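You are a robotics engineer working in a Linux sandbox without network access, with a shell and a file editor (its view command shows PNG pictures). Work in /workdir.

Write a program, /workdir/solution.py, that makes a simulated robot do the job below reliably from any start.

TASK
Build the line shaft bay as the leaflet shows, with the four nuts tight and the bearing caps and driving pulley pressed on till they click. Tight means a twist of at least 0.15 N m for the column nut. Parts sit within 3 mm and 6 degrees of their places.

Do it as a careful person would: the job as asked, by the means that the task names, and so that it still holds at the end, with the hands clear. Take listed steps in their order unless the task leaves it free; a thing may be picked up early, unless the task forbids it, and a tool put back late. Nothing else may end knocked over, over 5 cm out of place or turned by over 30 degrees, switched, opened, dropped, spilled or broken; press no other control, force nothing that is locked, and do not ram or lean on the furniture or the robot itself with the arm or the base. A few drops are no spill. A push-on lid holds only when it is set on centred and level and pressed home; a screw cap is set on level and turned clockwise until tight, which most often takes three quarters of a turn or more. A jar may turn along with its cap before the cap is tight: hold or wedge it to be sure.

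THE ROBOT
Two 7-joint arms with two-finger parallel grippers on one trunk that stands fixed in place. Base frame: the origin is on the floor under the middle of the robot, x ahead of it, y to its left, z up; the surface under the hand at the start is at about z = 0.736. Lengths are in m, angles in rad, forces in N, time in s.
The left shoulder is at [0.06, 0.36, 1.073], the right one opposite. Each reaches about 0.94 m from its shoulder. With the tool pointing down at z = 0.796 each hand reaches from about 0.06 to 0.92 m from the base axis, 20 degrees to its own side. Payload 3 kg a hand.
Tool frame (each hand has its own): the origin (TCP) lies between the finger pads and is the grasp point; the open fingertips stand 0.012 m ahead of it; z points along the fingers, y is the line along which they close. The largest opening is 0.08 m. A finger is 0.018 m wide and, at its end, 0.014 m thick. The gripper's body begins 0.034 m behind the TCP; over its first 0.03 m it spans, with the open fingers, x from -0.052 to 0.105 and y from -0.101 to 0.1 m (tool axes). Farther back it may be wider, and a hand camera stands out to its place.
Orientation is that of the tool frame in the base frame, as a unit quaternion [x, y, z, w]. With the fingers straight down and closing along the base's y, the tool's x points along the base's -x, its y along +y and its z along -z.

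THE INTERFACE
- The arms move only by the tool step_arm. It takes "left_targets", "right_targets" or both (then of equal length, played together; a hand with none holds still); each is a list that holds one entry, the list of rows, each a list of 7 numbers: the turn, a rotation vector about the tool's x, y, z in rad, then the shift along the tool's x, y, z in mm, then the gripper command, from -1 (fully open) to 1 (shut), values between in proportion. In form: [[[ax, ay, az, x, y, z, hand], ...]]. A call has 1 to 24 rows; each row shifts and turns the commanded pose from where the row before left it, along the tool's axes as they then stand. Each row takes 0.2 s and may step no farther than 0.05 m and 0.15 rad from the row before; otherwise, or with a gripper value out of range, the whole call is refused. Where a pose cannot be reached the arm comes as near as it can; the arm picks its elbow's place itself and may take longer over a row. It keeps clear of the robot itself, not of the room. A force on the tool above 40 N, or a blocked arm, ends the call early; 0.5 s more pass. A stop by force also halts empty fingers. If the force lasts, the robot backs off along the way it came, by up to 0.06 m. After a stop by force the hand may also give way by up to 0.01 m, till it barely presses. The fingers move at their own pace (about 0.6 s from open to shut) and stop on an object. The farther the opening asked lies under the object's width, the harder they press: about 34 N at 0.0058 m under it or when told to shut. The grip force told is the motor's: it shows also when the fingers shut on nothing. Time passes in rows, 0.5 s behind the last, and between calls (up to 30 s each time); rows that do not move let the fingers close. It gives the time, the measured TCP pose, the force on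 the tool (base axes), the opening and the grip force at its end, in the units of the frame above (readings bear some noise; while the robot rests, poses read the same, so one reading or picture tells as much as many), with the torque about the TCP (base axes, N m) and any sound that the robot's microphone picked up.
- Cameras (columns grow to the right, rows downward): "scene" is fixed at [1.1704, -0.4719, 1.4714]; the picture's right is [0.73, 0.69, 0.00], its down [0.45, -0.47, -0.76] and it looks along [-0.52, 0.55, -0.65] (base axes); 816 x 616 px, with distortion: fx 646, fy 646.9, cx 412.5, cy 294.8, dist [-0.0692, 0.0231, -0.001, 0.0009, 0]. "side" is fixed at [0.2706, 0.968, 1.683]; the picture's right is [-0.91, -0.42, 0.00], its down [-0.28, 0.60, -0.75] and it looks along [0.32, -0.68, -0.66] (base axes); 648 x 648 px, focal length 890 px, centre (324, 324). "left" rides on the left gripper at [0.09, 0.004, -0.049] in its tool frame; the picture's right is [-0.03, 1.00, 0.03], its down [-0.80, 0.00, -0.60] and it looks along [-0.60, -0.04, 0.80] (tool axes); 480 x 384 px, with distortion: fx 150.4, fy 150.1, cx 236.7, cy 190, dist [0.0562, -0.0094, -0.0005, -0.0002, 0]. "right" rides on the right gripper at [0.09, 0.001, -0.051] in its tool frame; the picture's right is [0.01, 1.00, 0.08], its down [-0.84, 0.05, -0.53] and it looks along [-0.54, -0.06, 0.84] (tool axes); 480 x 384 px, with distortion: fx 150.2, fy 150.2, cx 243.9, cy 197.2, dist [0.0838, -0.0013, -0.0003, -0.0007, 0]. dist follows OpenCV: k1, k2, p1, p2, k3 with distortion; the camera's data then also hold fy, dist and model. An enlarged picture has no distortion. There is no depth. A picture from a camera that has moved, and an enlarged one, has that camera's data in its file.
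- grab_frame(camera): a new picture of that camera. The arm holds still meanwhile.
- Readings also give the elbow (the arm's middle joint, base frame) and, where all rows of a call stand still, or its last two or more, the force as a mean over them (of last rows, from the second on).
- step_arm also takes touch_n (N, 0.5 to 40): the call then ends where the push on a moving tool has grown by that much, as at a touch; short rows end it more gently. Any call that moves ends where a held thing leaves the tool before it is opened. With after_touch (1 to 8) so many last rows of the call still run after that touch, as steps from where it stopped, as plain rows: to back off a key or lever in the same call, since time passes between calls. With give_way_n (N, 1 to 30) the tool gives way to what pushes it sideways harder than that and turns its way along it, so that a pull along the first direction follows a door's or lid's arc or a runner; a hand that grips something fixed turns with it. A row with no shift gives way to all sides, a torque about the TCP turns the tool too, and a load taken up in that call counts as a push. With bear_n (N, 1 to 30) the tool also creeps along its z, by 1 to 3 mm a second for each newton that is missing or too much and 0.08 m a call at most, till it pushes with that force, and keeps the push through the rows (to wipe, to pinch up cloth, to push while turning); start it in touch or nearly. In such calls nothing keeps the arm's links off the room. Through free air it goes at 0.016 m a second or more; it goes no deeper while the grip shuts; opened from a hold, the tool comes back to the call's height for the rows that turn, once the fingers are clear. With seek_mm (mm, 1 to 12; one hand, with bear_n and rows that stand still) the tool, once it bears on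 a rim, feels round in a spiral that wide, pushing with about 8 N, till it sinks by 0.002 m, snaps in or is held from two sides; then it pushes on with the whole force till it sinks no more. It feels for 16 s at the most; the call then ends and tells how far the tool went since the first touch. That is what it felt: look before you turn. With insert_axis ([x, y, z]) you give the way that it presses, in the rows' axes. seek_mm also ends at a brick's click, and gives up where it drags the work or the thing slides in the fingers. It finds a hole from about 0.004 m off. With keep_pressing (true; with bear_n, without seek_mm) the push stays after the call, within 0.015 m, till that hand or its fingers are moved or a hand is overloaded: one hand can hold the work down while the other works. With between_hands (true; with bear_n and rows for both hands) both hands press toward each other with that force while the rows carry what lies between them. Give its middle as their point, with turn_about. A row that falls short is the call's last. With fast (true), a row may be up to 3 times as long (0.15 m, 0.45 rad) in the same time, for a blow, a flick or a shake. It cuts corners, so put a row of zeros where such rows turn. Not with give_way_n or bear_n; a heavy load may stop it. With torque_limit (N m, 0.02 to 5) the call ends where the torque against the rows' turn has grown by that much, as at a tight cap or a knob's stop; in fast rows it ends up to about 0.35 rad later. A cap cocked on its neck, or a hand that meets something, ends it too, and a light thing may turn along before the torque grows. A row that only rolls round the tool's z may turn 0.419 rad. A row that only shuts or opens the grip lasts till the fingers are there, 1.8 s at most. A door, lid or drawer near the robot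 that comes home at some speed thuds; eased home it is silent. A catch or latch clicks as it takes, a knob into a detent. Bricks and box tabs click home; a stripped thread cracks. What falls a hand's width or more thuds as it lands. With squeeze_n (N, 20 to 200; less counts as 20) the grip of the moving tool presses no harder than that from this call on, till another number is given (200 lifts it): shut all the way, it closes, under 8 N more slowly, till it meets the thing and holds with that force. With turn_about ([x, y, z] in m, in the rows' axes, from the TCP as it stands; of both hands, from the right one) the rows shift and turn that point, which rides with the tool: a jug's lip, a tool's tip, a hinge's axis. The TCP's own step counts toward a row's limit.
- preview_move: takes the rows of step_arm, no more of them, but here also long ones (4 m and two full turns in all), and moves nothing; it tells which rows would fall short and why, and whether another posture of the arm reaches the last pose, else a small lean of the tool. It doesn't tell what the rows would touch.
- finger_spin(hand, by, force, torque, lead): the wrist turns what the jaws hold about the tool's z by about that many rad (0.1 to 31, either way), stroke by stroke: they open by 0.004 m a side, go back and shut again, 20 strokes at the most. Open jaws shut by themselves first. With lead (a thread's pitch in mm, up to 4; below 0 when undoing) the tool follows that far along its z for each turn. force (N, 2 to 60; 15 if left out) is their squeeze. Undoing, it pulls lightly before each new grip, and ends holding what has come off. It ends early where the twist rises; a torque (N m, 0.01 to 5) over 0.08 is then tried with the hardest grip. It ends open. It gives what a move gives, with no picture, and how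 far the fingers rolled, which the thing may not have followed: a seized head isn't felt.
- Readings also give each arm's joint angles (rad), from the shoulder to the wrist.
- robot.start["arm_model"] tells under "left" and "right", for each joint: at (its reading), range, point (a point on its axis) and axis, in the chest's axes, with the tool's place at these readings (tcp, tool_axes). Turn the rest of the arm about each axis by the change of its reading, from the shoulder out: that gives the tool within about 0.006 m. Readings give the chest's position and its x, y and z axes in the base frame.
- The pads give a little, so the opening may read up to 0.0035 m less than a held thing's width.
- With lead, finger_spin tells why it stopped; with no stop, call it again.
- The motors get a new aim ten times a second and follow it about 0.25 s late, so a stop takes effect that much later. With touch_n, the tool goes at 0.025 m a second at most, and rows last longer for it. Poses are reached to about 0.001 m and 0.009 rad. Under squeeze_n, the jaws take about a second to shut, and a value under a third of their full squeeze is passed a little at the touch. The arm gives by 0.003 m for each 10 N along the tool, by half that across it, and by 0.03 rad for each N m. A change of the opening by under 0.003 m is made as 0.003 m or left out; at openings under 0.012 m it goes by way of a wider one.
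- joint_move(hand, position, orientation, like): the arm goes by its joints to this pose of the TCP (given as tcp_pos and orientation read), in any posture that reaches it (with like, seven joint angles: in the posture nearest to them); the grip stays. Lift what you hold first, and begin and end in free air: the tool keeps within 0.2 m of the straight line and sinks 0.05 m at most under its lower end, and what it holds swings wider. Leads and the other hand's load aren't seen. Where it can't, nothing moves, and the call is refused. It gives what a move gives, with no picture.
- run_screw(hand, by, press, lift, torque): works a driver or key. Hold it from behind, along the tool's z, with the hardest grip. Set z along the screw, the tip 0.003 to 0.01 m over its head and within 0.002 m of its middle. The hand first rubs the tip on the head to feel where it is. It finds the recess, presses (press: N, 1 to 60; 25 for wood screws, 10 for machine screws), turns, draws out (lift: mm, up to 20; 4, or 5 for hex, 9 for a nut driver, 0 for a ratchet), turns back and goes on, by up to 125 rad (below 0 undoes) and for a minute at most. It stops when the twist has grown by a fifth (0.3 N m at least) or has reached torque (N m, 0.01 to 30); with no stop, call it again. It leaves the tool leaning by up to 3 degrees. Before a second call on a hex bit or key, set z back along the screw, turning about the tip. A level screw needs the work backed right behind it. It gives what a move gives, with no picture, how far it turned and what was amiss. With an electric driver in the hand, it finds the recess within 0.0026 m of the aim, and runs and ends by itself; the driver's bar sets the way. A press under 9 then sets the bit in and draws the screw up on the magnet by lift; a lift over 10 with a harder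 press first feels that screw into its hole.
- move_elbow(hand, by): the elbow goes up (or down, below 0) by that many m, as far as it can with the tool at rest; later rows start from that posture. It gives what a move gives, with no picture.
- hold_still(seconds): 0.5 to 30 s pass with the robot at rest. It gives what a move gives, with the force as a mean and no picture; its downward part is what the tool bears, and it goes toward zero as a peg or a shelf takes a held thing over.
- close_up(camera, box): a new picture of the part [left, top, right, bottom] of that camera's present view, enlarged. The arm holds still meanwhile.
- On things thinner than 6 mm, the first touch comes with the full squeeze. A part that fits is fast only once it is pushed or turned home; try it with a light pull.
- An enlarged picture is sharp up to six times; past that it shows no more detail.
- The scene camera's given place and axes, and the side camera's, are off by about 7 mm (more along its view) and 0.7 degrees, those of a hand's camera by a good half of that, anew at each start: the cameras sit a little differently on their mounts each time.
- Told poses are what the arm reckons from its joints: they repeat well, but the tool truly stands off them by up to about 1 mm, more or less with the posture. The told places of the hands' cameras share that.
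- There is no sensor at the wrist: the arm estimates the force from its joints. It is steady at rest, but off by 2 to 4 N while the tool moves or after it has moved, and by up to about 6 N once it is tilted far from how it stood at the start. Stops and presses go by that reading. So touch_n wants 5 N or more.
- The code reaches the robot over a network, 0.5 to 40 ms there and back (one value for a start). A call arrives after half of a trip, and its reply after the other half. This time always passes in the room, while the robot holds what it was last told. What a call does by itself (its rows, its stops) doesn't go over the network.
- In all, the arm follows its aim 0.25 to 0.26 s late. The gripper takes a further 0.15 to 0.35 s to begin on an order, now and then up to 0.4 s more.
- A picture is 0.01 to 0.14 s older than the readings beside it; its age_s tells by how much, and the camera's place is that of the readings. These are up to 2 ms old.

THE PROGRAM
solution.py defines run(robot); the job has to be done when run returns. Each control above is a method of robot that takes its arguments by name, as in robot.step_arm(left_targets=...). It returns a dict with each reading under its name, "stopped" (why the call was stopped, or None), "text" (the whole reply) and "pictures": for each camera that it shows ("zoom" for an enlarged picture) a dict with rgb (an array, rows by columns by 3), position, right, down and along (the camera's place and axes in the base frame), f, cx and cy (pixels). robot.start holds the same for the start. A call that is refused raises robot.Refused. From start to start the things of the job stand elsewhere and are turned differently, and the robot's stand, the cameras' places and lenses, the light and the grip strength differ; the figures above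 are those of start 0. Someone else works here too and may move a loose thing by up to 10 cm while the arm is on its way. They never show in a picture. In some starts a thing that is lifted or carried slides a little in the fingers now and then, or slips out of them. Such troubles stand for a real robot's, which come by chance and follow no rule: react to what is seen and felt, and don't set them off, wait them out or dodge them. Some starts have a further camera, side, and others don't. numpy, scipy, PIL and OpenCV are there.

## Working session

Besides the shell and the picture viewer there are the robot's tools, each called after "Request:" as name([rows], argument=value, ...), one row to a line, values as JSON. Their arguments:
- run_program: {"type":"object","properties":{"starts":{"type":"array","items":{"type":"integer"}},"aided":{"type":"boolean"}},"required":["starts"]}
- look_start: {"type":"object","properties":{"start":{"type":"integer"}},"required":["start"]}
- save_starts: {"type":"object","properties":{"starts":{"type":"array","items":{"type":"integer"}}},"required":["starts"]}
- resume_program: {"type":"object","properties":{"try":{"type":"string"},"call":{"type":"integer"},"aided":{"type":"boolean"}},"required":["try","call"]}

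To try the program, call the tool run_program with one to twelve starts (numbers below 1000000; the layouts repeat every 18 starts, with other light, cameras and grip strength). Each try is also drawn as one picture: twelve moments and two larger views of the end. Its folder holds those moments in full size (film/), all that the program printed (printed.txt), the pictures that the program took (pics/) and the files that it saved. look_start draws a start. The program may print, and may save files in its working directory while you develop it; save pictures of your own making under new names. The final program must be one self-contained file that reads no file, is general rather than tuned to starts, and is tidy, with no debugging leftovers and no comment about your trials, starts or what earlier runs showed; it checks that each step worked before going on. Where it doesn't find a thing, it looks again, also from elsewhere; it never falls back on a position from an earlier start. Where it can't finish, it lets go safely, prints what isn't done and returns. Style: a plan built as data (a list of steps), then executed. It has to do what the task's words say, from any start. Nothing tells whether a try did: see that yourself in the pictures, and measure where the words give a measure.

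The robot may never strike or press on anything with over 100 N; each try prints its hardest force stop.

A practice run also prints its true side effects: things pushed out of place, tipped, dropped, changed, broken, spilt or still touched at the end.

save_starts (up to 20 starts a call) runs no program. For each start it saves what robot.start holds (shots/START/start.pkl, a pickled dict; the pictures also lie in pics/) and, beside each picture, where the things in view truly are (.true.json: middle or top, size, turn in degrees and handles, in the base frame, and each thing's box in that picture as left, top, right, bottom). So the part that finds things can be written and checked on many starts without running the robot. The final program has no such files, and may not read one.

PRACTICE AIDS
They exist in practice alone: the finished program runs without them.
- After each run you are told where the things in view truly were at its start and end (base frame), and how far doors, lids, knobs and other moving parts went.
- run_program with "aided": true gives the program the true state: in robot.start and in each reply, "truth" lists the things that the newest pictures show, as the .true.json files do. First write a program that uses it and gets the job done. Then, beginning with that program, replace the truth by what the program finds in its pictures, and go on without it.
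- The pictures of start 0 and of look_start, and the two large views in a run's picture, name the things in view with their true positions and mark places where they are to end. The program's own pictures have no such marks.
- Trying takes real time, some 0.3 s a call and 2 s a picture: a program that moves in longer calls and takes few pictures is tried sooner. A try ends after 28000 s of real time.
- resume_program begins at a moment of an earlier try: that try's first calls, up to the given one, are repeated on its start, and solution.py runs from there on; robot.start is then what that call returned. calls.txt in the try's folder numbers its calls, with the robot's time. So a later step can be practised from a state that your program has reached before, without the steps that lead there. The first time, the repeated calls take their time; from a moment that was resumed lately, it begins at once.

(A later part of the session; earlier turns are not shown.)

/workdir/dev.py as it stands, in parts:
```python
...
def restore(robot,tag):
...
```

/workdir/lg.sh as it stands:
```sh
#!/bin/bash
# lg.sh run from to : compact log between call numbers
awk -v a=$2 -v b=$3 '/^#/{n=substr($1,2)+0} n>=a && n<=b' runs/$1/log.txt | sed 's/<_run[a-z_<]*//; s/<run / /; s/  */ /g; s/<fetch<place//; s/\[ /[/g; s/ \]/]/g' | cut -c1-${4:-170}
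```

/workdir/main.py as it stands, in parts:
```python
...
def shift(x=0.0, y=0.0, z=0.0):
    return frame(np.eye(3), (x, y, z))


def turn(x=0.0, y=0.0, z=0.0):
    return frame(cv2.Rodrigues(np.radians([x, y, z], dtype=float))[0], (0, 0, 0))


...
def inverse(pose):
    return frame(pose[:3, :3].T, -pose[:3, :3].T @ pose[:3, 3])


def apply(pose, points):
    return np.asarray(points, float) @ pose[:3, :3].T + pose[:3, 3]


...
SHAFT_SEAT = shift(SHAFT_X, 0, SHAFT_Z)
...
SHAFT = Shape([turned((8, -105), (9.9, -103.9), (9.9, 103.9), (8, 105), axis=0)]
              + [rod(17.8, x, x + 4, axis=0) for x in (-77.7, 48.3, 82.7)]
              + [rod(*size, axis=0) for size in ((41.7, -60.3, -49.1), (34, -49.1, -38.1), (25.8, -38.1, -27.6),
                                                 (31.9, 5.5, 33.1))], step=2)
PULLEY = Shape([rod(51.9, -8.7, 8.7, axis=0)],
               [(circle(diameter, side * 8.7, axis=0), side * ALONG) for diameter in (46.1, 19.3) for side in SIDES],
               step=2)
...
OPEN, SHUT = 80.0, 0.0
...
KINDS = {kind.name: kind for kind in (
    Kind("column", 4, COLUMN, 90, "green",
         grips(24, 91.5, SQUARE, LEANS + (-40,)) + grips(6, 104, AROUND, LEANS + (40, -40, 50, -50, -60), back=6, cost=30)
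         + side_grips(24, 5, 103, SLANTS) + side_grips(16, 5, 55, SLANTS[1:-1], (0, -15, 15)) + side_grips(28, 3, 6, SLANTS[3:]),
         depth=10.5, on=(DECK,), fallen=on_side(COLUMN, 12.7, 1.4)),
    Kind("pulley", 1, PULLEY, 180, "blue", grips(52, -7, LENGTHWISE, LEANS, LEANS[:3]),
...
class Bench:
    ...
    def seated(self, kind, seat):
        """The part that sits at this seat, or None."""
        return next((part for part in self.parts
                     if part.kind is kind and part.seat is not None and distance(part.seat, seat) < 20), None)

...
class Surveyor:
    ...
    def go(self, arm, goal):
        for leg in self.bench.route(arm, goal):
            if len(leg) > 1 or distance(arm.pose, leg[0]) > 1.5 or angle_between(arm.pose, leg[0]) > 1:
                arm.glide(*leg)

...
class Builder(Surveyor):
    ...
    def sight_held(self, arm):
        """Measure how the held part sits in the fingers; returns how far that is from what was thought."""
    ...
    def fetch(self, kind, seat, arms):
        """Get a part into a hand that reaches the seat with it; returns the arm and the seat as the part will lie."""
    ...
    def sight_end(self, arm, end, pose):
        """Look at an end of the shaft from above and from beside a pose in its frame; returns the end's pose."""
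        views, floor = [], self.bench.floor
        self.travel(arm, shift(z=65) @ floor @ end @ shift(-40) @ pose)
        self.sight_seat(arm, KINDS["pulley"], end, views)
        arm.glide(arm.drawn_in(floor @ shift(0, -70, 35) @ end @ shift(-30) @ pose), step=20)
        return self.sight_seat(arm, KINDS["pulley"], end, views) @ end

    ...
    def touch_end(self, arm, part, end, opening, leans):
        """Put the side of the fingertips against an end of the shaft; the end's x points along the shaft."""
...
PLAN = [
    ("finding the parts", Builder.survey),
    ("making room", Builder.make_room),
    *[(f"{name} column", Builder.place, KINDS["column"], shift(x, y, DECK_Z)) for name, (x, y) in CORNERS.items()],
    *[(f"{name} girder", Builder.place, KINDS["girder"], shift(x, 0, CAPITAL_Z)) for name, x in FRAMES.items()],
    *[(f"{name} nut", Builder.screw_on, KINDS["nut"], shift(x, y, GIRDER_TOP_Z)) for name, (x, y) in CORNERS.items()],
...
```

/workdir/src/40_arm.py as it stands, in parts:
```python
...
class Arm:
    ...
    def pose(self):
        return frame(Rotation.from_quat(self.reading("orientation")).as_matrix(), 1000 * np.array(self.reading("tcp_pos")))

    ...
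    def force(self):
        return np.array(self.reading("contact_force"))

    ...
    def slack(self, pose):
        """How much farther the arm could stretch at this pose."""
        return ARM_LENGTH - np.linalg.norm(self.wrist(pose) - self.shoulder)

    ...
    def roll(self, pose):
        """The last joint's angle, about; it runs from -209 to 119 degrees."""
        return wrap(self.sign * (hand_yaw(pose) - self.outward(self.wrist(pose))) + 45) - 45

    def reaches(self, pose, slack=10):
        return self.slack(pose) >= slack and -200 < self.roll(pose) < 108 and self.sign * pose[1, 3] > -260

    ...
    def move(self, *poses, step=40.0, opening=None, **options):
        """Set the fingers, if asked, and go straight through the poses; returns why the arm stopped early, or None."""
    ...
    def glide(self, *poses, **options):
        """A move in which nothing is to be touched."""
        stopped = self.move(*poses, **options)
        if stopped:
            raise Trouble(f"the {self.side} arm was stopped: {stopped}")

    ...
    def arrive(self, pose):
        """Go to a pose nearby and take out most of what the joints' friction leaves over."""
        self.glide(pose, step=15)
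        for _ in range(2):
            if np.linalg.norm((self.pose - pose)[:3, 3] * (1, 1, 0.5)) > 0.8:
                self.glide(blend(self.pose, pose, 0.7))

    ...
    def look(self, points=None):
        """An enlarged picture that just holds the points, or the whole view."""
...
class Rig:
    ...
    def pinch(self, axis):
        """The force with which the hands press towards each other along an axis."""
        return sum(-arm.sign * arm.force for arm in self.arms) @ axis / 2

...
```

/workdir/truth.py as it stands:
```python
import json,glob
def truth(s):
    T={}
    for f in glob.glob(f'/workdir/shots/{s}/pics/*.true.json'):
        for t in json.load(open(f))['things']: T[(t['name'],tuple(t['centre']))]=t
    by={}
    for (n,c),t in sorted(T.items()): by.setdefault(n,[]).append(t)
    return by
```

```bash
cd /workdir && ./lg.sh 023_start5 955 1010 200 | cut -c1-190 | sed 's/squeeze<slide_on<press_on/sq/; s/squeeze<press_on/sq/' | awk 'NR<8 || NR%2==0'
```

```text
#955 t1285 step r arrive<slide_on<press_on p[753.3 -343.1 910.1] F[-3.1 1.7 -0.8] M0.07 g50.7/37 
#956 t1287 step r slide_on<press_on {'touch_n': 7} p[755.7 -321.1 911.3] F[-2.2 -2. -2.5] M0.09 g50.7/38 
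#957 t1288 step l sq p[777.8 -113.8 913.5] F[-2.3 1.7 -1.7] M0.04 g0.0/30 R p[756.2 -320.9 911.3] F[-2.9 -3.3 -1.2] g50.7
#958 t1289 step l sq p[777.6 -113.8 913.4] F[-1.5 2.6 -1.7] M0.07 g0.0/29 R p[755.9 -320.8 911.3] F[-1.9 -4.5 -1.6] g50.7
#959 t1289 step l sq p[778. -113.8 913.3] F[-1.6 4.5 -1.7] M0.05 g0.0/30 R p[755.9 -320.8 911.2] F[-2.1 -6. -1.9] g50.7
#960 t1290 step l sq p[777.9 -113.7 913.3] F[-2.2 4.9 -1.5] M0.04 g0.0/30 R p[756.2 -320.7 911.2] F[-3.3 -7.2 -1.4] g50.7
#961 t1291 step l sq p[778.8 -113.8 913.] F[-2.3 7.8 -1.1] M0.04 g0.0/29 R p[756. -320.7 911.2] F[-3. -8.7 -1.5] g50.7
#962 t1292 step l sq p[779. -113.9 912.8] F[-2.3 9. -0.4] M0.04 g0.0/30 R p[756. -320.8 911.2] F[-3.3 -9.4 -1.2] g50.7
#964 t1293 step l sq p[779.1 -114.1 912.7] F[-2.8 12.6 -0.2] M0.03 g0.0/29 R p[756.4 -320.9 911.1] F[-3.4 -12.9 -1.7] g50.7
#966 t1294 step l sq p[779.2 -113.9 912.7] F[-2.4 14. -1.5] M0.03 g0.0/29 R p[756.5 -320.7 911.1] F[-3.5 -15.1 -1.4] g50.7
#968 t1296 step l sq p[779.5 -114.1 912.7] F[-3.7 18. -0.4] M0.03 g0.0/30 R p[756.7 -320.9 911.1] F[-4.7 -18. -1.3] g50.7
#970 t1297 step l sq p[779.9 -114.3 912.6] F[-4. 20.1 -0.3] M0.03 g0.0/30 R p[756.7 -320.8 911.1] F[-4.4 -19.7 -1.3] g50.7
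#972 t1299 step l sq p[779.6 -115.6 912.5] F[-1.8 20.3 -0.9] M0.06 g0.0/30 R p[757.1 -318.9 911.3] F[-4.3 -20.4 -1.1] g50.4
#974 t1300 step l sq p[777.7 -115.3 912.8] F[-1.7 0.3 -1.4] M-0.01 g0.0/30 R p[756.3 -319. 911.3] F[-2. -2.1 -1.1] g50.4
#976 t1302 step r release<slide_on<press_on p[755.6 -319. 956.] F[-1.6 -0.2 -1.9] M-0.05 g59.4/0 
#978 t1304 step r go<travel<touch_end p[749.5 -375. 962.4] F[-1.4 0.7 -1.6] M0.04 g59.4/0 J[-0.1 0.5 0. 1.6 0.4 1. -1.8]
 fit11 locate<touch_end<press_on PULLEY met 0.32 len 218 x [0.55 0.07 0.9 0. 0. 0.]
 fit13 locate<touch_end<press_on PULLEY met 0.26 len 218 x [-0.12 -0.18 0.26 0. 0. 0.]
 fit15 locate<touch_end<press_on PULLEY met 0.34 len 218 x [0.65 0.12 -1.05 0. 0. 0.]
#982 t1309 step r arrive<touch_end<press_on p[753.7 -346.8 911.2] F[-2.3 -1.2 -2.] M-0.05 g12.3/0 
#984 t1310 step l sq p[777. -116.1 913.2] F[-1. 0.3 -2.] M0.01 g0.0/29 R p[753.9 -346. 911.9] F[-2.5 -1.4 -2.2] g12.3
#986 t1311 step l sq p[777.7 -116.4 913.1] F[-1.1 3.4 -1.8] M0.05 g0.0/29 R p[753.8 -345.9 911.6] F[-2.6 -5.4 -2.1] g12.3
#988 t1313 step l sq p[778.1 -116.5 912.9] F[-0.8 6.1 -1.3] M0.07 g0.0/29 R p[754.1 -345.9 911.8] F[-3. -7. -2.3] g12.3
#990 t1314 step l sq p[778.8 -116.5 912.8] F[-2.2 9.2 -0.5] M0.05 g0.0/30 R p[754.6 -345.6 911.3] F[-3.6 -10.1 -1.1] g12.3
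#992 t1316 step l sq p[778.8 -116.6 912.8] F[-2.1 12.1 -1.1] M0.05 g0.0/30 R p[754.5 -345.6 911.6] F[-3.4 -12.2 -1.6] g12.3
#994 t1317 step l sq p[779.1 -116.8 912.8] F[-3.8 16.7 -1.3] M0.01 g0.0/30 R p[755.2 -345.9 911.9] F[-3.9 -15.8 -0.2] g12.3
#996 t1318 step l sq p[779.1 -116.7 912.8] F[-2.6 17.4 -1.4] M0.04 g0.0/30 R p[755. -345.8 911.9] F[-4.6 -16.8 -1.1] g12.3
#998 t1320 step l sq p[779.8 -116.7 912.9] F[-3.3 21. 0.1] M0.07 g0.0/30 R p[755.2 -345.8 911.9] F[-5.1 -19.8 -0.8] g12.3
#1000 t1321 step l sq p[780.3 -116.8 912.6] F[-3.8 24.1 0.1] M0.05 g0.0/29 R p[755.5 -345.7 912.] F[-5.7 -22.9 -1.3] g12.3
#1002 t1323 step l sq p[780.6 -117.2 912.6] F[-3.8 27.5 1.6] M0.05 g0.0/29 R p[755.3 -346. 912.] F[-5.9 -25.1 -1.1] g12.3
#1004 t1324 step l sq p[780.8 -117.1 912.7] F[-3.8 29.5 1.9] M0.05 g0.0/29 R p[755.3 -345.8 912.] F[-6.6 -27.9 -1.1] g12.3
#1006 t1326 step l sq p[781.1 -117.3 912.9] F[-3. 32.3 1.7] M0.04 g0.0/29 R p[755.6 -345.9 912.] F[-8.3 -30.4 -0.7] g12.6
#1008 t1327 step l sq p[778.6 -116.2 911.9] F[0.7 7.3 -1.5] M0.14 g0.0/29 R p[755.1 -345.3 911.3] F[-3.3 -9.2 0.8] g12.9
#1010 t1329 step l press_on p[777.7 -108.9 912.5] F[-0.7 -1. -1.8] M0.04 g0.0/30 R p[753.4 -351.5 910.9] F[-1.2 2. -1.] g13.2
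```

View /workdir/runs/023_start5/film.png

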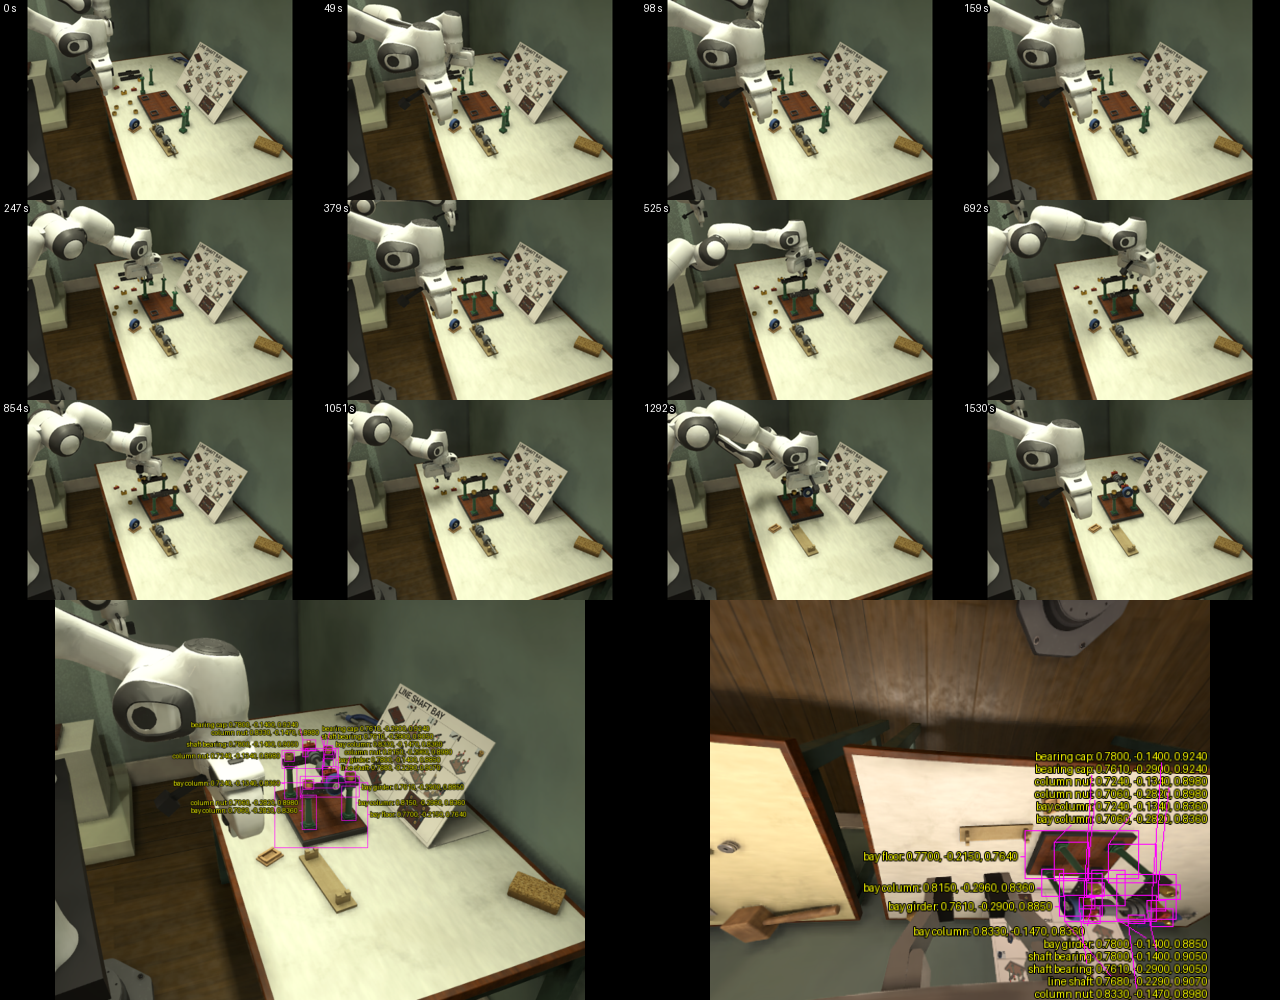

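```bash
cd /workdir && cat > pd.py <<'E'
import re,sys,numpy as np
for l in open(f'runs/{sys.argv[1]}/log.txt'):
    m=re.match(r'#(\d+) ',l)
    if not m or not int(sys.argv[2])<=int(m[1])<=int(sys.argv[3]): continue
    v=[np.array(x.split(),float) for x in re.findall(r'[pF]\[([^\]]*)\]',l)]
    if len(v)==4:
        d=v[2]-v[0];n=np.linalg.norm(d[:2]);print(m[1],f'd{n:.1f} F{(v[3]-v[1])@d/n/2:.1f} z{v[0][2]:.1f},{v[2][2]:.1f}','SNAP' if 'heard' in l else '',l.split()[-1],end=' | ')
    elif 'slide_on' in l or 'touch_end' in l: print('\n',' '.join(l.split())[:140])
E
python3 pd.py 022_start0 958 992; echo; echo; python3 pd.py 022_start14 935 985
```

```text
 #959 t1471 step r slide_on<press_on<_run_module_as_main p[736.5 -69.1 897.4] F[-1.2 -0.8 -1.1] M0.03 g50.9/34

 #960 t1472 step r arrive<slide_on<press_on p[737. -66.4 896.2] F[ 1.2 -1.2 -1. ] M0.19 g50.9/34

 #961 t1472 step r arrive<slide_on<press_on p[737.7 -65.2 896.6] F[ 1.2 -1.4 -1.6] M-0.03 g50.9/34

 #962 t1474 step r slide_on<press_on<_run_module_as_main {'touch_n': 7} p[740.4 -45.3 896.7] F[-0.7 -5.7 -0.3] M0.00 g50.9/33
963 d210.3 F5.1 z901.9,896.6  g50.9 | 964 d210.2 F6.6 z901.9,896.6  g50.9 | 965 d210.2 F7.8 z902.0,896.6  g50.9 | 966 d210.2 F8.9 z901.9,896.8  g50.9 | 967 d210.0 F10.5 z901.9,896.8  g50.9 | 968 d210.0 F11.3 z901.9,896.8  g50.9 | 969 d209.9 F12.5 z902.0,896.8  g50.9 | 970 d210.0 F9.4 z901.9,896.8  g50.9 | 
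 #971 t1482 step r release<slide_on<press_on p[740.7 -39.4 896.7] F[ 0.6 0.8 -1.9] M0.18 g58.9/0

 #972 t1483 step r release<slide_on<press_on p[741.4 -40.3 941.8] F[ 0.3 0.2 -2.1] M0.04 g58.9/0

 #973 t1484 step r go<travel<touch_end p[741.2 -40.3 951.6] F[ 1.7 -0.5 -3.2] M0.07 g58.9/0 J[ 0. 0.9 0.6 1.2 -0.5 1.2 -0.7]

 #974 t1485 step r go<travel<touch_end p[733.9 -94.4 952. ] F[ 0.8 1.4 -1.4] M0.03 g58.9/0 J[-0.1 0.8 0.6 1.4 -0.5 1.1 -0.8]

 #975 t1486 hold r look<locate<touch_end p[733.8 -94.5 951.3] F[ 0.4 1. -0.7] M0.06 g58.9/0

 #977 t1488 step r touch_end<press_on<_run_module_as_main p[737.3 -72.1 902. ] F[ 0.4 -1. 0.9] M0.04 g11.8/0

 #978 t1489 step r arrive<touch_end<press_on p[738. -65.7 901.7] F[-0.4 -5.1 1.3] M0.05 g11.8/0

 #979 t1490 step r arrive<touch_end<press_on p[737.8 -65.5 901.7] F[ 0. -5.2 1. ] M0.05 g11.8/0

 #980 t1491 step r arrive<touch_end<press_on p[738.4 -65. 901.6] F[-0.5 -5.9 -0.6] M0.19 g11.8/0
981 d228.5 F6.2 z902.2,901.6  g11.8 | 982 d228.5 F7.7 z902.2,901.6  g11.8 | 983 d228.4 F8.9 z901.9,901.8  g11.8 | 984 d228.5 F10.7 z901.9,901.8  g11.8 | 985 d228.3 F12.2 z901.9,901.9  g11.8 | 986 d228.1 F12.7 z901.9,901.9  g11.8 | 987 d228.0 F14.4 z901.9,902.1 SNAP g11.4 | 988 d227.7 F9.9 z901.9,901.6  g11.8 | 989 d231.8 F-0.9 z902.0,901.4  g11.8 | 


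 #937 t1322 step r slide_on<press_on<_run_module_as_main p[ 748.5 -265.2 902.2] F[-1.3 -0.8 -1.1] M-0.02 g50.8/37

 #938 t1323 step r arrive<slide_on<press_on p[ 749.6 -259.5 902.4] F[-1.9 -1.8 -1.6] M0.11 g50.8/37

 #939 t1324 step r arrive<slide_on<press_on p[ 749.6 -259.9 902.2] F[-2. -1.9 -1.4] M0.09 g50.8/36

 #940 t1326 step r slide_on<press_on<_run_module_as_main {'touch_n': 7} p[ 751.5 -239.3 902.2] F[-0.2 -2.4 -0.9] M-0.05 g50.8/37
941 d208.7 F2.2 z907.1,903.0  g50.8 | 942 d208.7 F4.0 z907.1,902.9  g50.8 | 943 d208.7 F5.9 z907.1,902.8  g50.8 | 944 d208.7 F7.0 z907.1,902.8  g50.8 | 945 d208.7 F8.5 z906.9,902.8  g50.8 | 946 d208.7 F9.6 z906.9,902.8  g50.8 | 947 d208.6 F11.5 z906.9,902.8  g50.8 | 948 d208.7 F11.8 z906.9,902.8  g50.8 | 949 d208.6 F14.1 z906.8,902.8  g50.8 | 950 d208.6 F10.0 z906.8,902.8  g50.8 | 
 #951 t1334 step r release<slide_on<press_on p[ 751.3 -234.2 902.6] F[-0.2 -0.4 -0.8] M0.02 g58.8/0

 #952 t1336 step r release<slide_on<press_on p[ 751. -234.1 947.8] F[-1.2 -0.3 -1.5] M-0.08 g58.8/0

 #953 t1336 step r go<travel<touch_end p[ 751. -234. 957.9] F[ 0.2 0.5 -1.4] M-0.01 g58.8/0 J[ 0.2 0.6 -0. 1.5 0. 1. -1.3]

 #954 t1337 step r go<travel<touch_end p[ 747.8 -290.6 957.5] F[-0.3 0.9 -0.6] M0.12 g58.8/0 J[ 0.1 0.5 -0.1 1.6 0. 1. -1.4]

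 #955 t1338 hold r look<locate<touch_end p[ 748. -290.2 957.7] F[ 0. 0.8 -0.9] M0.05 g58.8/0

 #957 t1341 step r touch_end<press_on<_run_module_as_main p[ 749.3 -272.4 906.6] F[-1. -1.2 -0.2] M0.06 g11.8/0

 #958 t1342 step r arrive<touch_end<press_on p[ 750. -264.5 906.6] F[-0.1 -0.2 -0.8] M-0.10 g11.8/0
959 d227.6 F1.3 z907.2,906.6  g11.8 | 960 d227.6 F1.4 z907.1,906.7  g11.8 | 961 d227.2 F2.8 z907.1,907.1  g11.8 | 962 d227.5 F4.7 z907.1,907.0  g11.8 | 963 d227.5 F5.5 z907.5,907.0  g11.8 | 964 d227.3 F7.4 z907.2,907.0  g11.8 | 965 d227.3 F8.5 z907.2,907.0  g11.8 | 966 d227.3 F11.0 z907.2,907.0  g11.8 | 967 d227.3 F11.1 z907.2,907.0  g11.8 | 968 d227.3 F13.8 z907.1,907.1  g11.8 | 969 d227.4 F15.3 z907.2,907.1  g11.8 | 970 d227.3 F15.8 z907.2,907.1  g11.8 | 971 d227.4 F17.7 z907.2,907.1  g11.8 | 972 d227.2 F19.4 z907.2,907.1  g11.8 | 973 d227.3 F20.2 z907.3,907.1  g11.8 | 974 d227.3 F21.1 z907.3,907.1  g11.8 | 975 d227.3 F23.7 z907.3,907.2  g11.8 | 976 d227.2 F24.8 z907.4,907.3  g11.8 | 977 d227.3 F19.4 z907.3,907.3  g11.8 | 978 d227.4 F4.5 z907.0,907.1  g11.8 | 
```

```bash
cd /workdir && for r in 022_start0 022_start14 022_start5; do grep PULLEY runs/$r/log.txt | awk '{print $1,$2,$5}' | head -14 | tr '\n' ';'; echo; done; ls data v | head -60 | tr '\n' ' '; cat montage.py
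```

```text
fit15 identify<scan<find_parts 0.77;fit16 identify<scan<find_parts 0.78;fit17 identify<scan<find_parts 0.77;fit293 sight<take<fetch 0.74;fit294 sight<take<fetch 0.74;fit295 sight<take<fetch 0.74;fit296 sight<take<fetch 0.72;fit297 sight_held<take<fetch 0.83;fit300 sight_held<slide_on<press_on 0.85;fit301 locate<touch_end<press_on 0.39;fit302 locate<touch_end<press_on 0.27;fit303 locate<touch_end<press_on 0.37;fit304 locate<touch_end<press_on 0.35;fit305 locate<touch_end<press_on 0.39;
fit41 identify<scan<find_parts 0.63;fit42 identify<scan<find_parts 0.64;fit43 identify<scan<find_parts 0.64;fit301 sight<take<fetch 0.73;fit302 sight<take<fetch 0.73;fit303 sight<take<fetch 0.73;fit304 sight<take<fetch 0.69;fit305 sight_held<take<fetch 0.85;fit308 sight_held<slide_on<press_on 0.80;fit309 locate<touch_end<press_on 0.39;fit310 locate<touch_end<press_on 0.80;fit311 locate<touch_end<press_on 0.79;fit312 locate<touch_end<press_on 0.80;fit313 locate<touch_end<press_on 0.39;
fit36 identify<scan<find_parts 0.71;fit37 identify<scan<find_parts 0.73;fit38 identify<scan<find_parts 0.71;fit293 sight<take<fetch 0.75;fit294 sight<take<fetch 0.75;fit295 sight<take<fetch 0.75;fit296 sight<take<fetch 0.67;fit297 sight_held<take<fetch 0.83;fit300 sight_held<slide_on<press_on 0.81;fit301 locate<touch_end<press_on 0.42;fit302 locate<touch_end<press_on 0.38;fit303 locate<touch_end<press_on 0.36;fit304 locate<touch_end<press_on 0.37;fit305 locate<touch_end<press_on 0.42;
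data: calres.pkl sv0.pkl sv7.pkl  v: a.png b.png c.png import sys,cv2,numpy as np
def mont(files,out,cols,scale=1):
    ims=[cv2.imread(f) for f in files]
    ims=[cv2.resize(i,None,fx=scale,fy=scale,interpolation=cv2.INTER_AREA if scale<1 else cv2.INTER_CUBIC) for i in ims]
    h=max(i.shape[0] for i in ims);w=max(i.shape[1] for i in ims)
    rows=(len(ims)+cols-1)//cols
    M=np.zeros((rows*h,cols*w,3),np.uint8)
    for k,i in enumerate(ims):
        M[k//cols*h:k//cols*h+i.shape[0],k%cols*w:k%cols*w+i.shape[1]]=i
    cv2.imwrite(out,M)
if __name__=='__main__':
    mont(sys.argv[4:],sys.argv[1],int(sys.argv[2]),float(sys.argv[3]))
```

```bash
cd /workdir && python3 montage.py v/a.png 4 1 runs/022_start0/ov/{015,293,300,301}.jpg runs/022_start14/ov/{041,301,308,310}.jpg runs/022_start5/ov/{036,293,300,308}.jpg; ls runs/002_start14/pics runs/003_start14/pics | head -50 | tr '\n' ' '
```

```text
runs/002_start14/pics: 001_zoom.png ls: cannot access 'runs/003_start14/pics': No such file or directory
```

View /workdir/v/a.png

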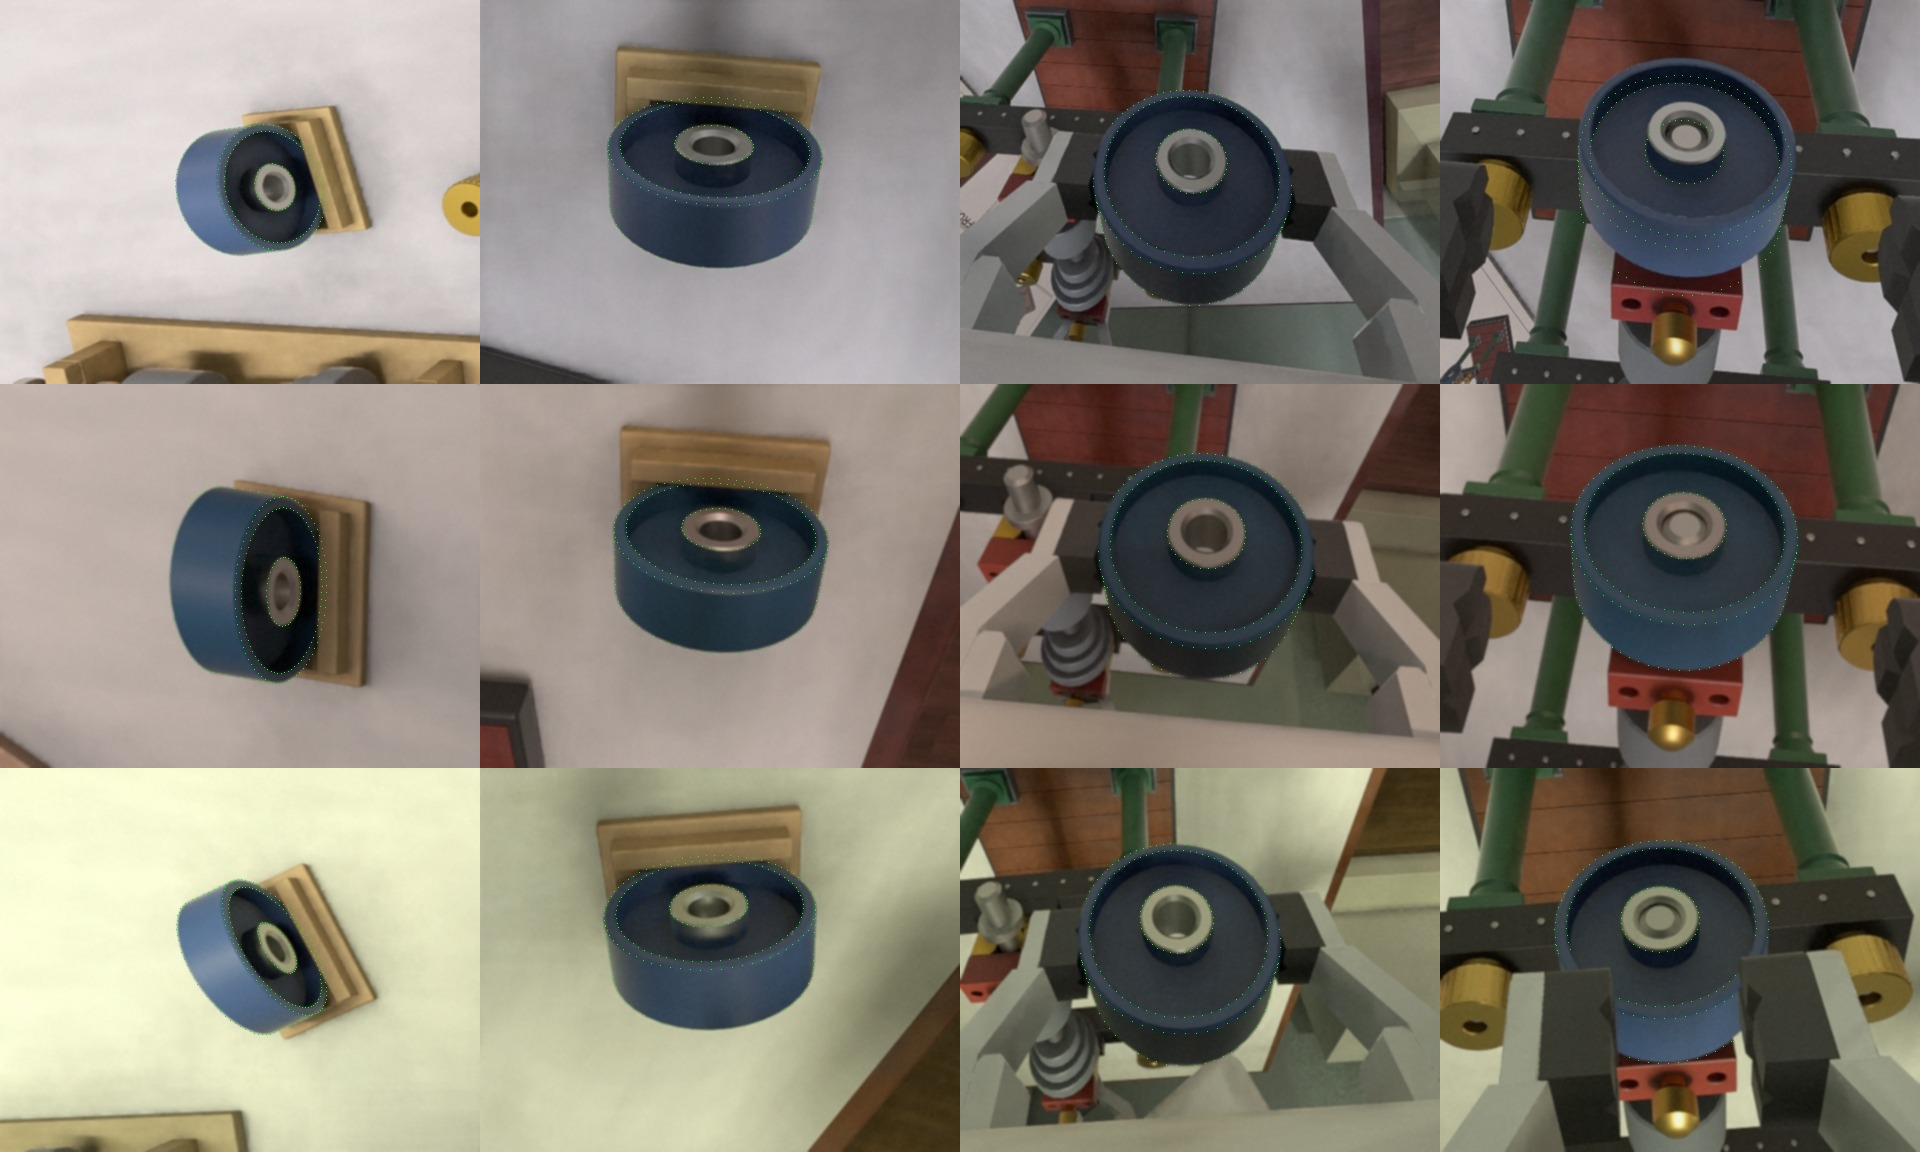

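```bash
cd /workdir && for r in 022_start0 022_start14; do awk '/===== 17/{f=1} f' runs/$r/log.txt | grep " r go" | sed -n 4,8p | sed 's/  */ /g' | cut -c1-150; done; cat > solution.py <<'E'
import sys
sys.path.insert(0,'/workdir')
from dev import *
def run(robot):
    B=restore(robot,'17');self=B
    back,arm=B.arms;kind,seat=PLAN[17][2:]
    self.touch_end(back, self.bench.seated(KINDS["shaft"], SHAFT_SEAT), SHAFT_SEAT @ shift(SHAFT.low[0]), SHUT, (0, 15, 30))
    back.busy=True
    end, seat = seat @ turn(z=180), shift(-25) @ self.fetch(kind, shift(25) @ seat, [arm])[1]
    floor = self.sight_end(arm, end, inverse(end) @ seat @ inverse(arm.grasp)) @ inverse(end)
    self.sight_held(arm)
    axis=floor[:3,0]
    for name,T in (('plain',np.eye(4)),('roll20',turn(x=20)),('roll-20',turn(x=-20)),('flip',turn(z=180))):
        home=floor@seat@T@inverse(arm.grasp)
        if not arm.reaches(home,3): print(name,'unreachable',arm.slack(home),arm.roll(home));continue
        if name=='flip': B.go(arm,shift(*axis*40)@shift(z=60)@arm.pose);B.go(arm,shift(*axis*40)@shift(z=60)@home);B.go(arm,shift(*axis*40)@home)
        arm.glide(shift(*axis * 26) @ home, step=15)
        arm.arrive(shift(*axis * 21) @ home)
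        st=arm.move(shift(*axis*5) @ home, step=3, touch_n=7)
        out=[]
        for i in range(26):
            arm.move(shift(*-axis*.8)@arm.pose)
            f=B.rig.pinch(axis);out.append(f'{(arm.pose-back.pose)[:3,3]@axis:.1f}/{f:.0f}')
            if f>19 or B.rig.clicked: break
        print(name,st,*out,B.rig.sounds)
        arm.look(apply(arm.pose@arm.grasp,PULLEY.corners))
        out=[]
        for i in range(16):
            arm.move(shift(*axis*1.5)@arm.pose)
            f=arm.force@axis;out.append(f'{(arm.pose-back.pose)[:3,3]@axis:.1f}/{f:.1f}')
            if f<-2.5: break
        print('  pull',*out,B.rig.sounds)
        if f<-2.5 or B.rig.clicked: break
        arm.glide(shift(*axis * 30) @ home, step=3)
E
```

```text
#938 t1451 step r go<travel<take p[ 679.3 -179.7 1044.2] F[ 0.8 0.4 -0.4] M0.14 g0.0/24 J[-0.4 0.4 0.8 1.7 -0.4 1.2 -1.2]
#939 t1453 step r go<travel<take p[ 678.9 -178.3 849.9] F[ 0.9 -0.3 -1.2] M0.11 g0.0/24 J[-0.3 0.7 0.7 1.8 -0.6 0.8 -1.1]
#951 t1464 step r go<travel<sight_end p[ 677.7 -176.9 961.3] F[ 0.6 0.7 -2.5] M0.08 g50.9/34 J[-0.4 0.5 0.8 1.8 -0.4 1. -1.1]
#952 t1465 step r go<travel<sight_end p[735. -84.4 962.3] F[ 1.3 -1.1 -1. ] M0.04 g50.9/34 J[-0.1 0.8 0.7 1.4 -0.5 1.2 -0.8]
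#973 t1484 step r go<travel<touch_end p[741.2 -40.3 951.6] F[ 1.7 -0.5 -3.2] M0.07 g58.9/0 J[ 0. 0.9 0.6 1.2 -0.5 1.2 -0.7]
#915 t1301 step r go<travel<take p[ 592. -322.8 1051.1] F[-1.4 -0.6 -0.8] M0.07 g0.0/29 J[ 0.1 -0. -0.1 2.1 -0. 1. -1.4]
#916 t1303 step r go<travel<take p[ 592.8 -320.1 856.8] F[-0.8 0.1 -0.4] M0.01 g0.0/29 J[ 0.1 0.3 -0.1 2.3 0. 0.5 -1.4]
#929 t1315 step r go<travel<sight_end p[ 591.7 -322.1 968.6] F[ 0.6 0.1 -1.6] M-0.01 g50.8/37 J[ 0.1 0.1 -0. 2.2 0. 0.8 -1.4]
#930 t1317 step r go<travel<sight_end p[ 749. -279.6 969.5] F[-1.2 0.8 -0.6] M0.05 g50.8/37 J[ 0.1 0.5 -0. 1.6 0. 1. -1.4]
#953 t1336 step r go<travel<touch_end p[ 751. -234. 957.9] F[ 0.2 0.5 -1.4] M-0.01 g58.8/0 J[ 0.2 0.6 -0. 1.5 0. 1. -1.3]
```

Request:
resume_program(try="022_start5", call=921)

```text
start 5: the program ran to its end; ended at 1435 s after 226 calls; force stops 0; side effects: lb pulley is still touched; picture: runs/024_start5/film.png
truly, at the start (base frame, m): bay floor middle [0.769, -0.215, 0.764], turned -97.0 degrees; bay column middle [0.75, -0.044, 0.816], turned -109.0 degrees; bay column middle [0.84, 0.028, 0.816], turned -116.0 degrees; bay column middle [0.817, -0.412, 0.816], turned -117.0 degrees; bay column middle [0.775, -0.447, 0.816], turned -74.0 degrees; bay girder middle [0.759, 0.156, 0.76], turned -99.0 degrees; shaft bearing middle [0.647, -0.002, 0.764], turned -93.0 degrees; bay girder middle [0.769, 0.224, 0.76], turned -99.0 degrees; shaft bearing middle [0.798, 0.1, 0.764], turned -89.0 degrees; line shaft middle [0.66, -0.471, 0.782], turned 177.0 degrees; column nut middle [0.559, -0.12, 0.757], turned -131.0 degrees; column nut middle [0.641, -0.112, 0.757], turned -116.0 degrees; column nut middle [0.635, -0.205, 0.757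], turned -150.0 degrees; column nut middle [0.53, -0.169, 0.757], turned -80.0 degrees; bearing cap middle [0.629, 0.082, 0.761], turned -77.0 degrees; bearing cap middle [0.715, 0.01, 0.761], turned -103.0 degrees
truly, at the end (base frame, m): bay floor middle [0.769, -0.215, 0.764], turned -97.0 degrees; bay column middle [0.815, -0.297, 0.836], turned 172.0 degrees; bay column middle [0.706, -0.283, 0.836], turned 171.0 degrees; bay column middle [0.724, -0.133, 0.836], turned -8.0 degrees; bay column middle [0.833, -0.147, 0.836], turned -98.0 degrees; bay girder middle [0.779, -0.14, 0.885], turned 84.0 degrees; shaft bearing middle [0.78, -0.14, 0.905], turned -97.0 degrees; bay girder middle [0.761, -0.291, 0.885], turned 84.0 degrees; shaft bearing middle [0.761, -0.292, 0.905], turned 83.0 degrees; line shaft middle [0.768, -0.231, 0.907], turned 174.0 degrees; column nut middle [0.833, -0.147, 0.898], turned -154.0 degrees; column nut middle [0.705, -0.284, 0.898], turned -129.0 degrees; column nut middle [0.724, -0.134, 0.898], turned -116.0 degrees; column nut middle [0.814, -0.298, 0.898], turned -120.0 degrees; bearing cap middle [0.761, -0.292, 0.925], turned -97.0 degrees; bearing cap middle [0.78, -0.14, 0.924], turned -97.0 degrees
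plain None 213.7/-0 213.7/-1 212.8/-1 211.2/-0 211.2/-0 210.1/-0 209.2/-0 208.4/0 208.3/1 208.4/2 208.2/2 208.2/3 208.2/4 208.3/5 208.3/5 208.1/6 208.1/7 208.5/8 208.6/9 208.6/9 208.6/10 208.6/11 208.2/12 208.2/12 208.2/13 208.3/14 []
  pull 208.1/13.5 208.3/11.5 208.2/10.1 208.2/9.4 208.4/7.5 208.3/6.1 208.1/4.3 208.4/2.6 208.7/1.9 208.3/-0.6 210.1/-1.5 211.8/-1.6 213.3/-1.5 214.7/-1.8 216.9/-1.8 218.2/-2.1 []
roll20 None 213.2/0 212.3/0 212.5/0 211.7/0 210.2/0 210.3/0 209.2/0 208.4/1 208.6/2 208.7/3 208.5/4 208.4/4 208.5/5 208.6/5 208.2/7 208.2/7 208.2/8 208.4/9 208.3/9 208.4/9 208.4/10 208.5/12 208.4/12 208.5/13 208.3/14 208.3/14 []
  pull 208.3/13.3 208.3/11.6 208.3/10.8 208.4/9.3 208.0/7.0 208.2/5.7 208.2/5.1 208.1/2.4 208.4/1.0 208.4/-1.2 209.7/-1.4 211.7/-0.7 212.9/-1.1 214.6/-1.4 215.6/-2.0 217.1/-1.3 []
roll-20 None 213.7/2 212.5/2 212.5/2 211.2/2 210.3/1 209.7/2 209.6/1 208.5/2 208.4/3 208.4/4 208.4/5 208.4/5 208.4/6 208.3/7 208.3/8 208.3/8 208.3/9 208.1/10 208.1/11 208.2/11 208.2/12 208.4/13 208.5/14 208.3/14 208.1/15 208.0/15 []
  pull 207.9/14.4 208.2/12.8 208.2/11.5 208.4/8.6 208.4/7.7 208.2/6.4 208.3/4.8 208.3/3.6 208.4/2.9 208.4/-0.1 210.0/-0.2 211.4/-0.4 213.0/-0.9 214.7/-1.1 216.3/-1.5 217.9/-1.0 []
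flip None 215.9/-0 214.6/-0 214.0/-0 212.6/-0 212.8/-0 211.7/0 211.8/1 211.6/2 211.7/3 211.7/3 211.6/5 211.5/5 211.5/5 211.6/7 211.5/7 211.3/8 211.3/9 211.3/8 211.3/9 211.3/10 211.3/11 211.2/12 211.2/12 211.0/13 211.0/13 209.8/14 ['snap']
  pull 210.0/12.6 210.0/11.7 210.4/9.7 210.2/8.2 209.9/6.7 209.9/5.8 210.1/3.5 209.9/2.2 210.0/1.6 210.3/-0.4 211.6/-1.5 212.7/-1.9 214.8/-3.6 ['snap']
```

```bash
cd /workdir && for r in 022_start0 022_start14 022_start5; do grep -c . runs/$r/calls.txt; done; grep -n "close_up" runs/022_start0/calls.txt | tail -8 | cut -c1-150; ls runs/022_start0/pics | tail -8
```

```text
996
1145
1162
935:935 1443.7 s close_up
942:942 1455.0 s close_up
945:945 1457.2 s close_up
950:950 1462.3 s close_up
954:954 1466.3 s close_up
957:957 1468.8 s close_up
958:958 1469.0 s close_up
976:976 1485.8 s close_up
977_zoom.json
977_zoom.png
983_zoom.json
983_zoom.png
996_zoom.json
996_zoom.png
999_zoom.json
999_zoom.png
```

```bash
cd /workdir && python3 - <<'E'
import glob,cv2,numpy as np
rows=[]
for r in ('022_start0','022_start14','022_start5'):
    fs=sorted(glob.glob(f'runs/{r}/pics/*_zoom.png'),key=lambda f:int(f.split('/')[-1].split('_')[0]))
    calls=[int(l.split()[0]) for l in open(f'runs/{r}/calls.txt') if 'close_up' in l]
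    n0={'022_start0':925,'022_start14':902,'022_start5':921}[r]
    idx=[i for i,c in enumerate(calls) if c>n0]
    print(r,len(fs),len(calls))
    ims=[]
    for k in (2,3,4,5):
        im=cv2.imread(fs[idx[k]])
        crop=im[40:280,90:390] if k<5 else im[144:384,110:410]
        ims.append(cv2.resize((255*(crop/255)**.7).astype(np.uint8),None,fx=1.6,fy=1.6,interpolation=cv2.INTER_CUBIC))
    rows.append(np.hstack(ims))
cv2.imwrite('v/a.png',np.vstack(rows))
E
ls -la pics old data
```

```text
022_start0 230 230
022_start14 242 242
022_start5 263 263
data:
total 50456
drwxr-xr-x  2 agent agent     4096 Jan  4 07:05 .
drwxr-xr-x 12 agent agent     4096 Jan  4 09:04 ..
-rw-r--r--  1 agent agent     2640 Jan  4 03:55 calres.pkl
-rw-r--r--  1 agent agent 26102120 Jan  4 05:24 sv0.pkl
-rw-r--r--  1 agent agent 25548630 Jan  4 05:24 sv7.pkl

old:
total 35800
drwxr-xr-x  2 agent agent     4096 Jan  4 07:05 .
drwxr-xr-x 12 agent agent     4096 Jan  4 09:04 ..
-rw-r--r--  1 agent agent     6678 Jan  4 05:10 60_skills_v1.py
-rw-r--r--  1 agent agent      637 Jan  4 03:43 c1.py
-rw-r--r--  1 agent agent      820 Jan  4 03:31 g1.py
-rw-r--r--  1 agent agent     1416 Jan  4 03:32 g2.py
-rw-r--r--  1 agent agent     1442 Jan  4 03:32 g3.py
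-rw-r--r--  1 agent agent     1302 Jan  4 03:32 g4.py
-rw-r--r--  1 agent agent     1745 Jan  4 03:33 g5.py
-rw-r--r--  1 agent agent     2963 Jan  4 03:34 g6.py
-rw-r--r--  1 agent agent     1956 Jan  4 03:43 g7.py
-rw-r--r--  1 agent agent 36573553 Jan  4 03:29 geo14.pkl
-rw-r--r--  1 agent agent     5971 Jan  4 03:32 gfit.py
-rw-r--r--  1 agent agent     1781 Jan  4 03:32 p_floor.pkl
-rw-r--r--  1 agent agent     1829 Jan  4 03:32 p_floor3.pkl
-rw-r--r--  1 agent agent      467 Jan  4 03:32 p_shaft.pkl
-rw-r--r--  1 agent agent      148 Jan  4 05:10 stub.py
-rw-r--r--  1 agent agent     2152 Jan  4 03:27 xlib.py

pics:
total 8
drwxr-xr-x  2 agent agent 4096 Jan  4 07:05 .
drwxr-xr-x 12 agent agent 4096 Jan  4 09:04 ..
```

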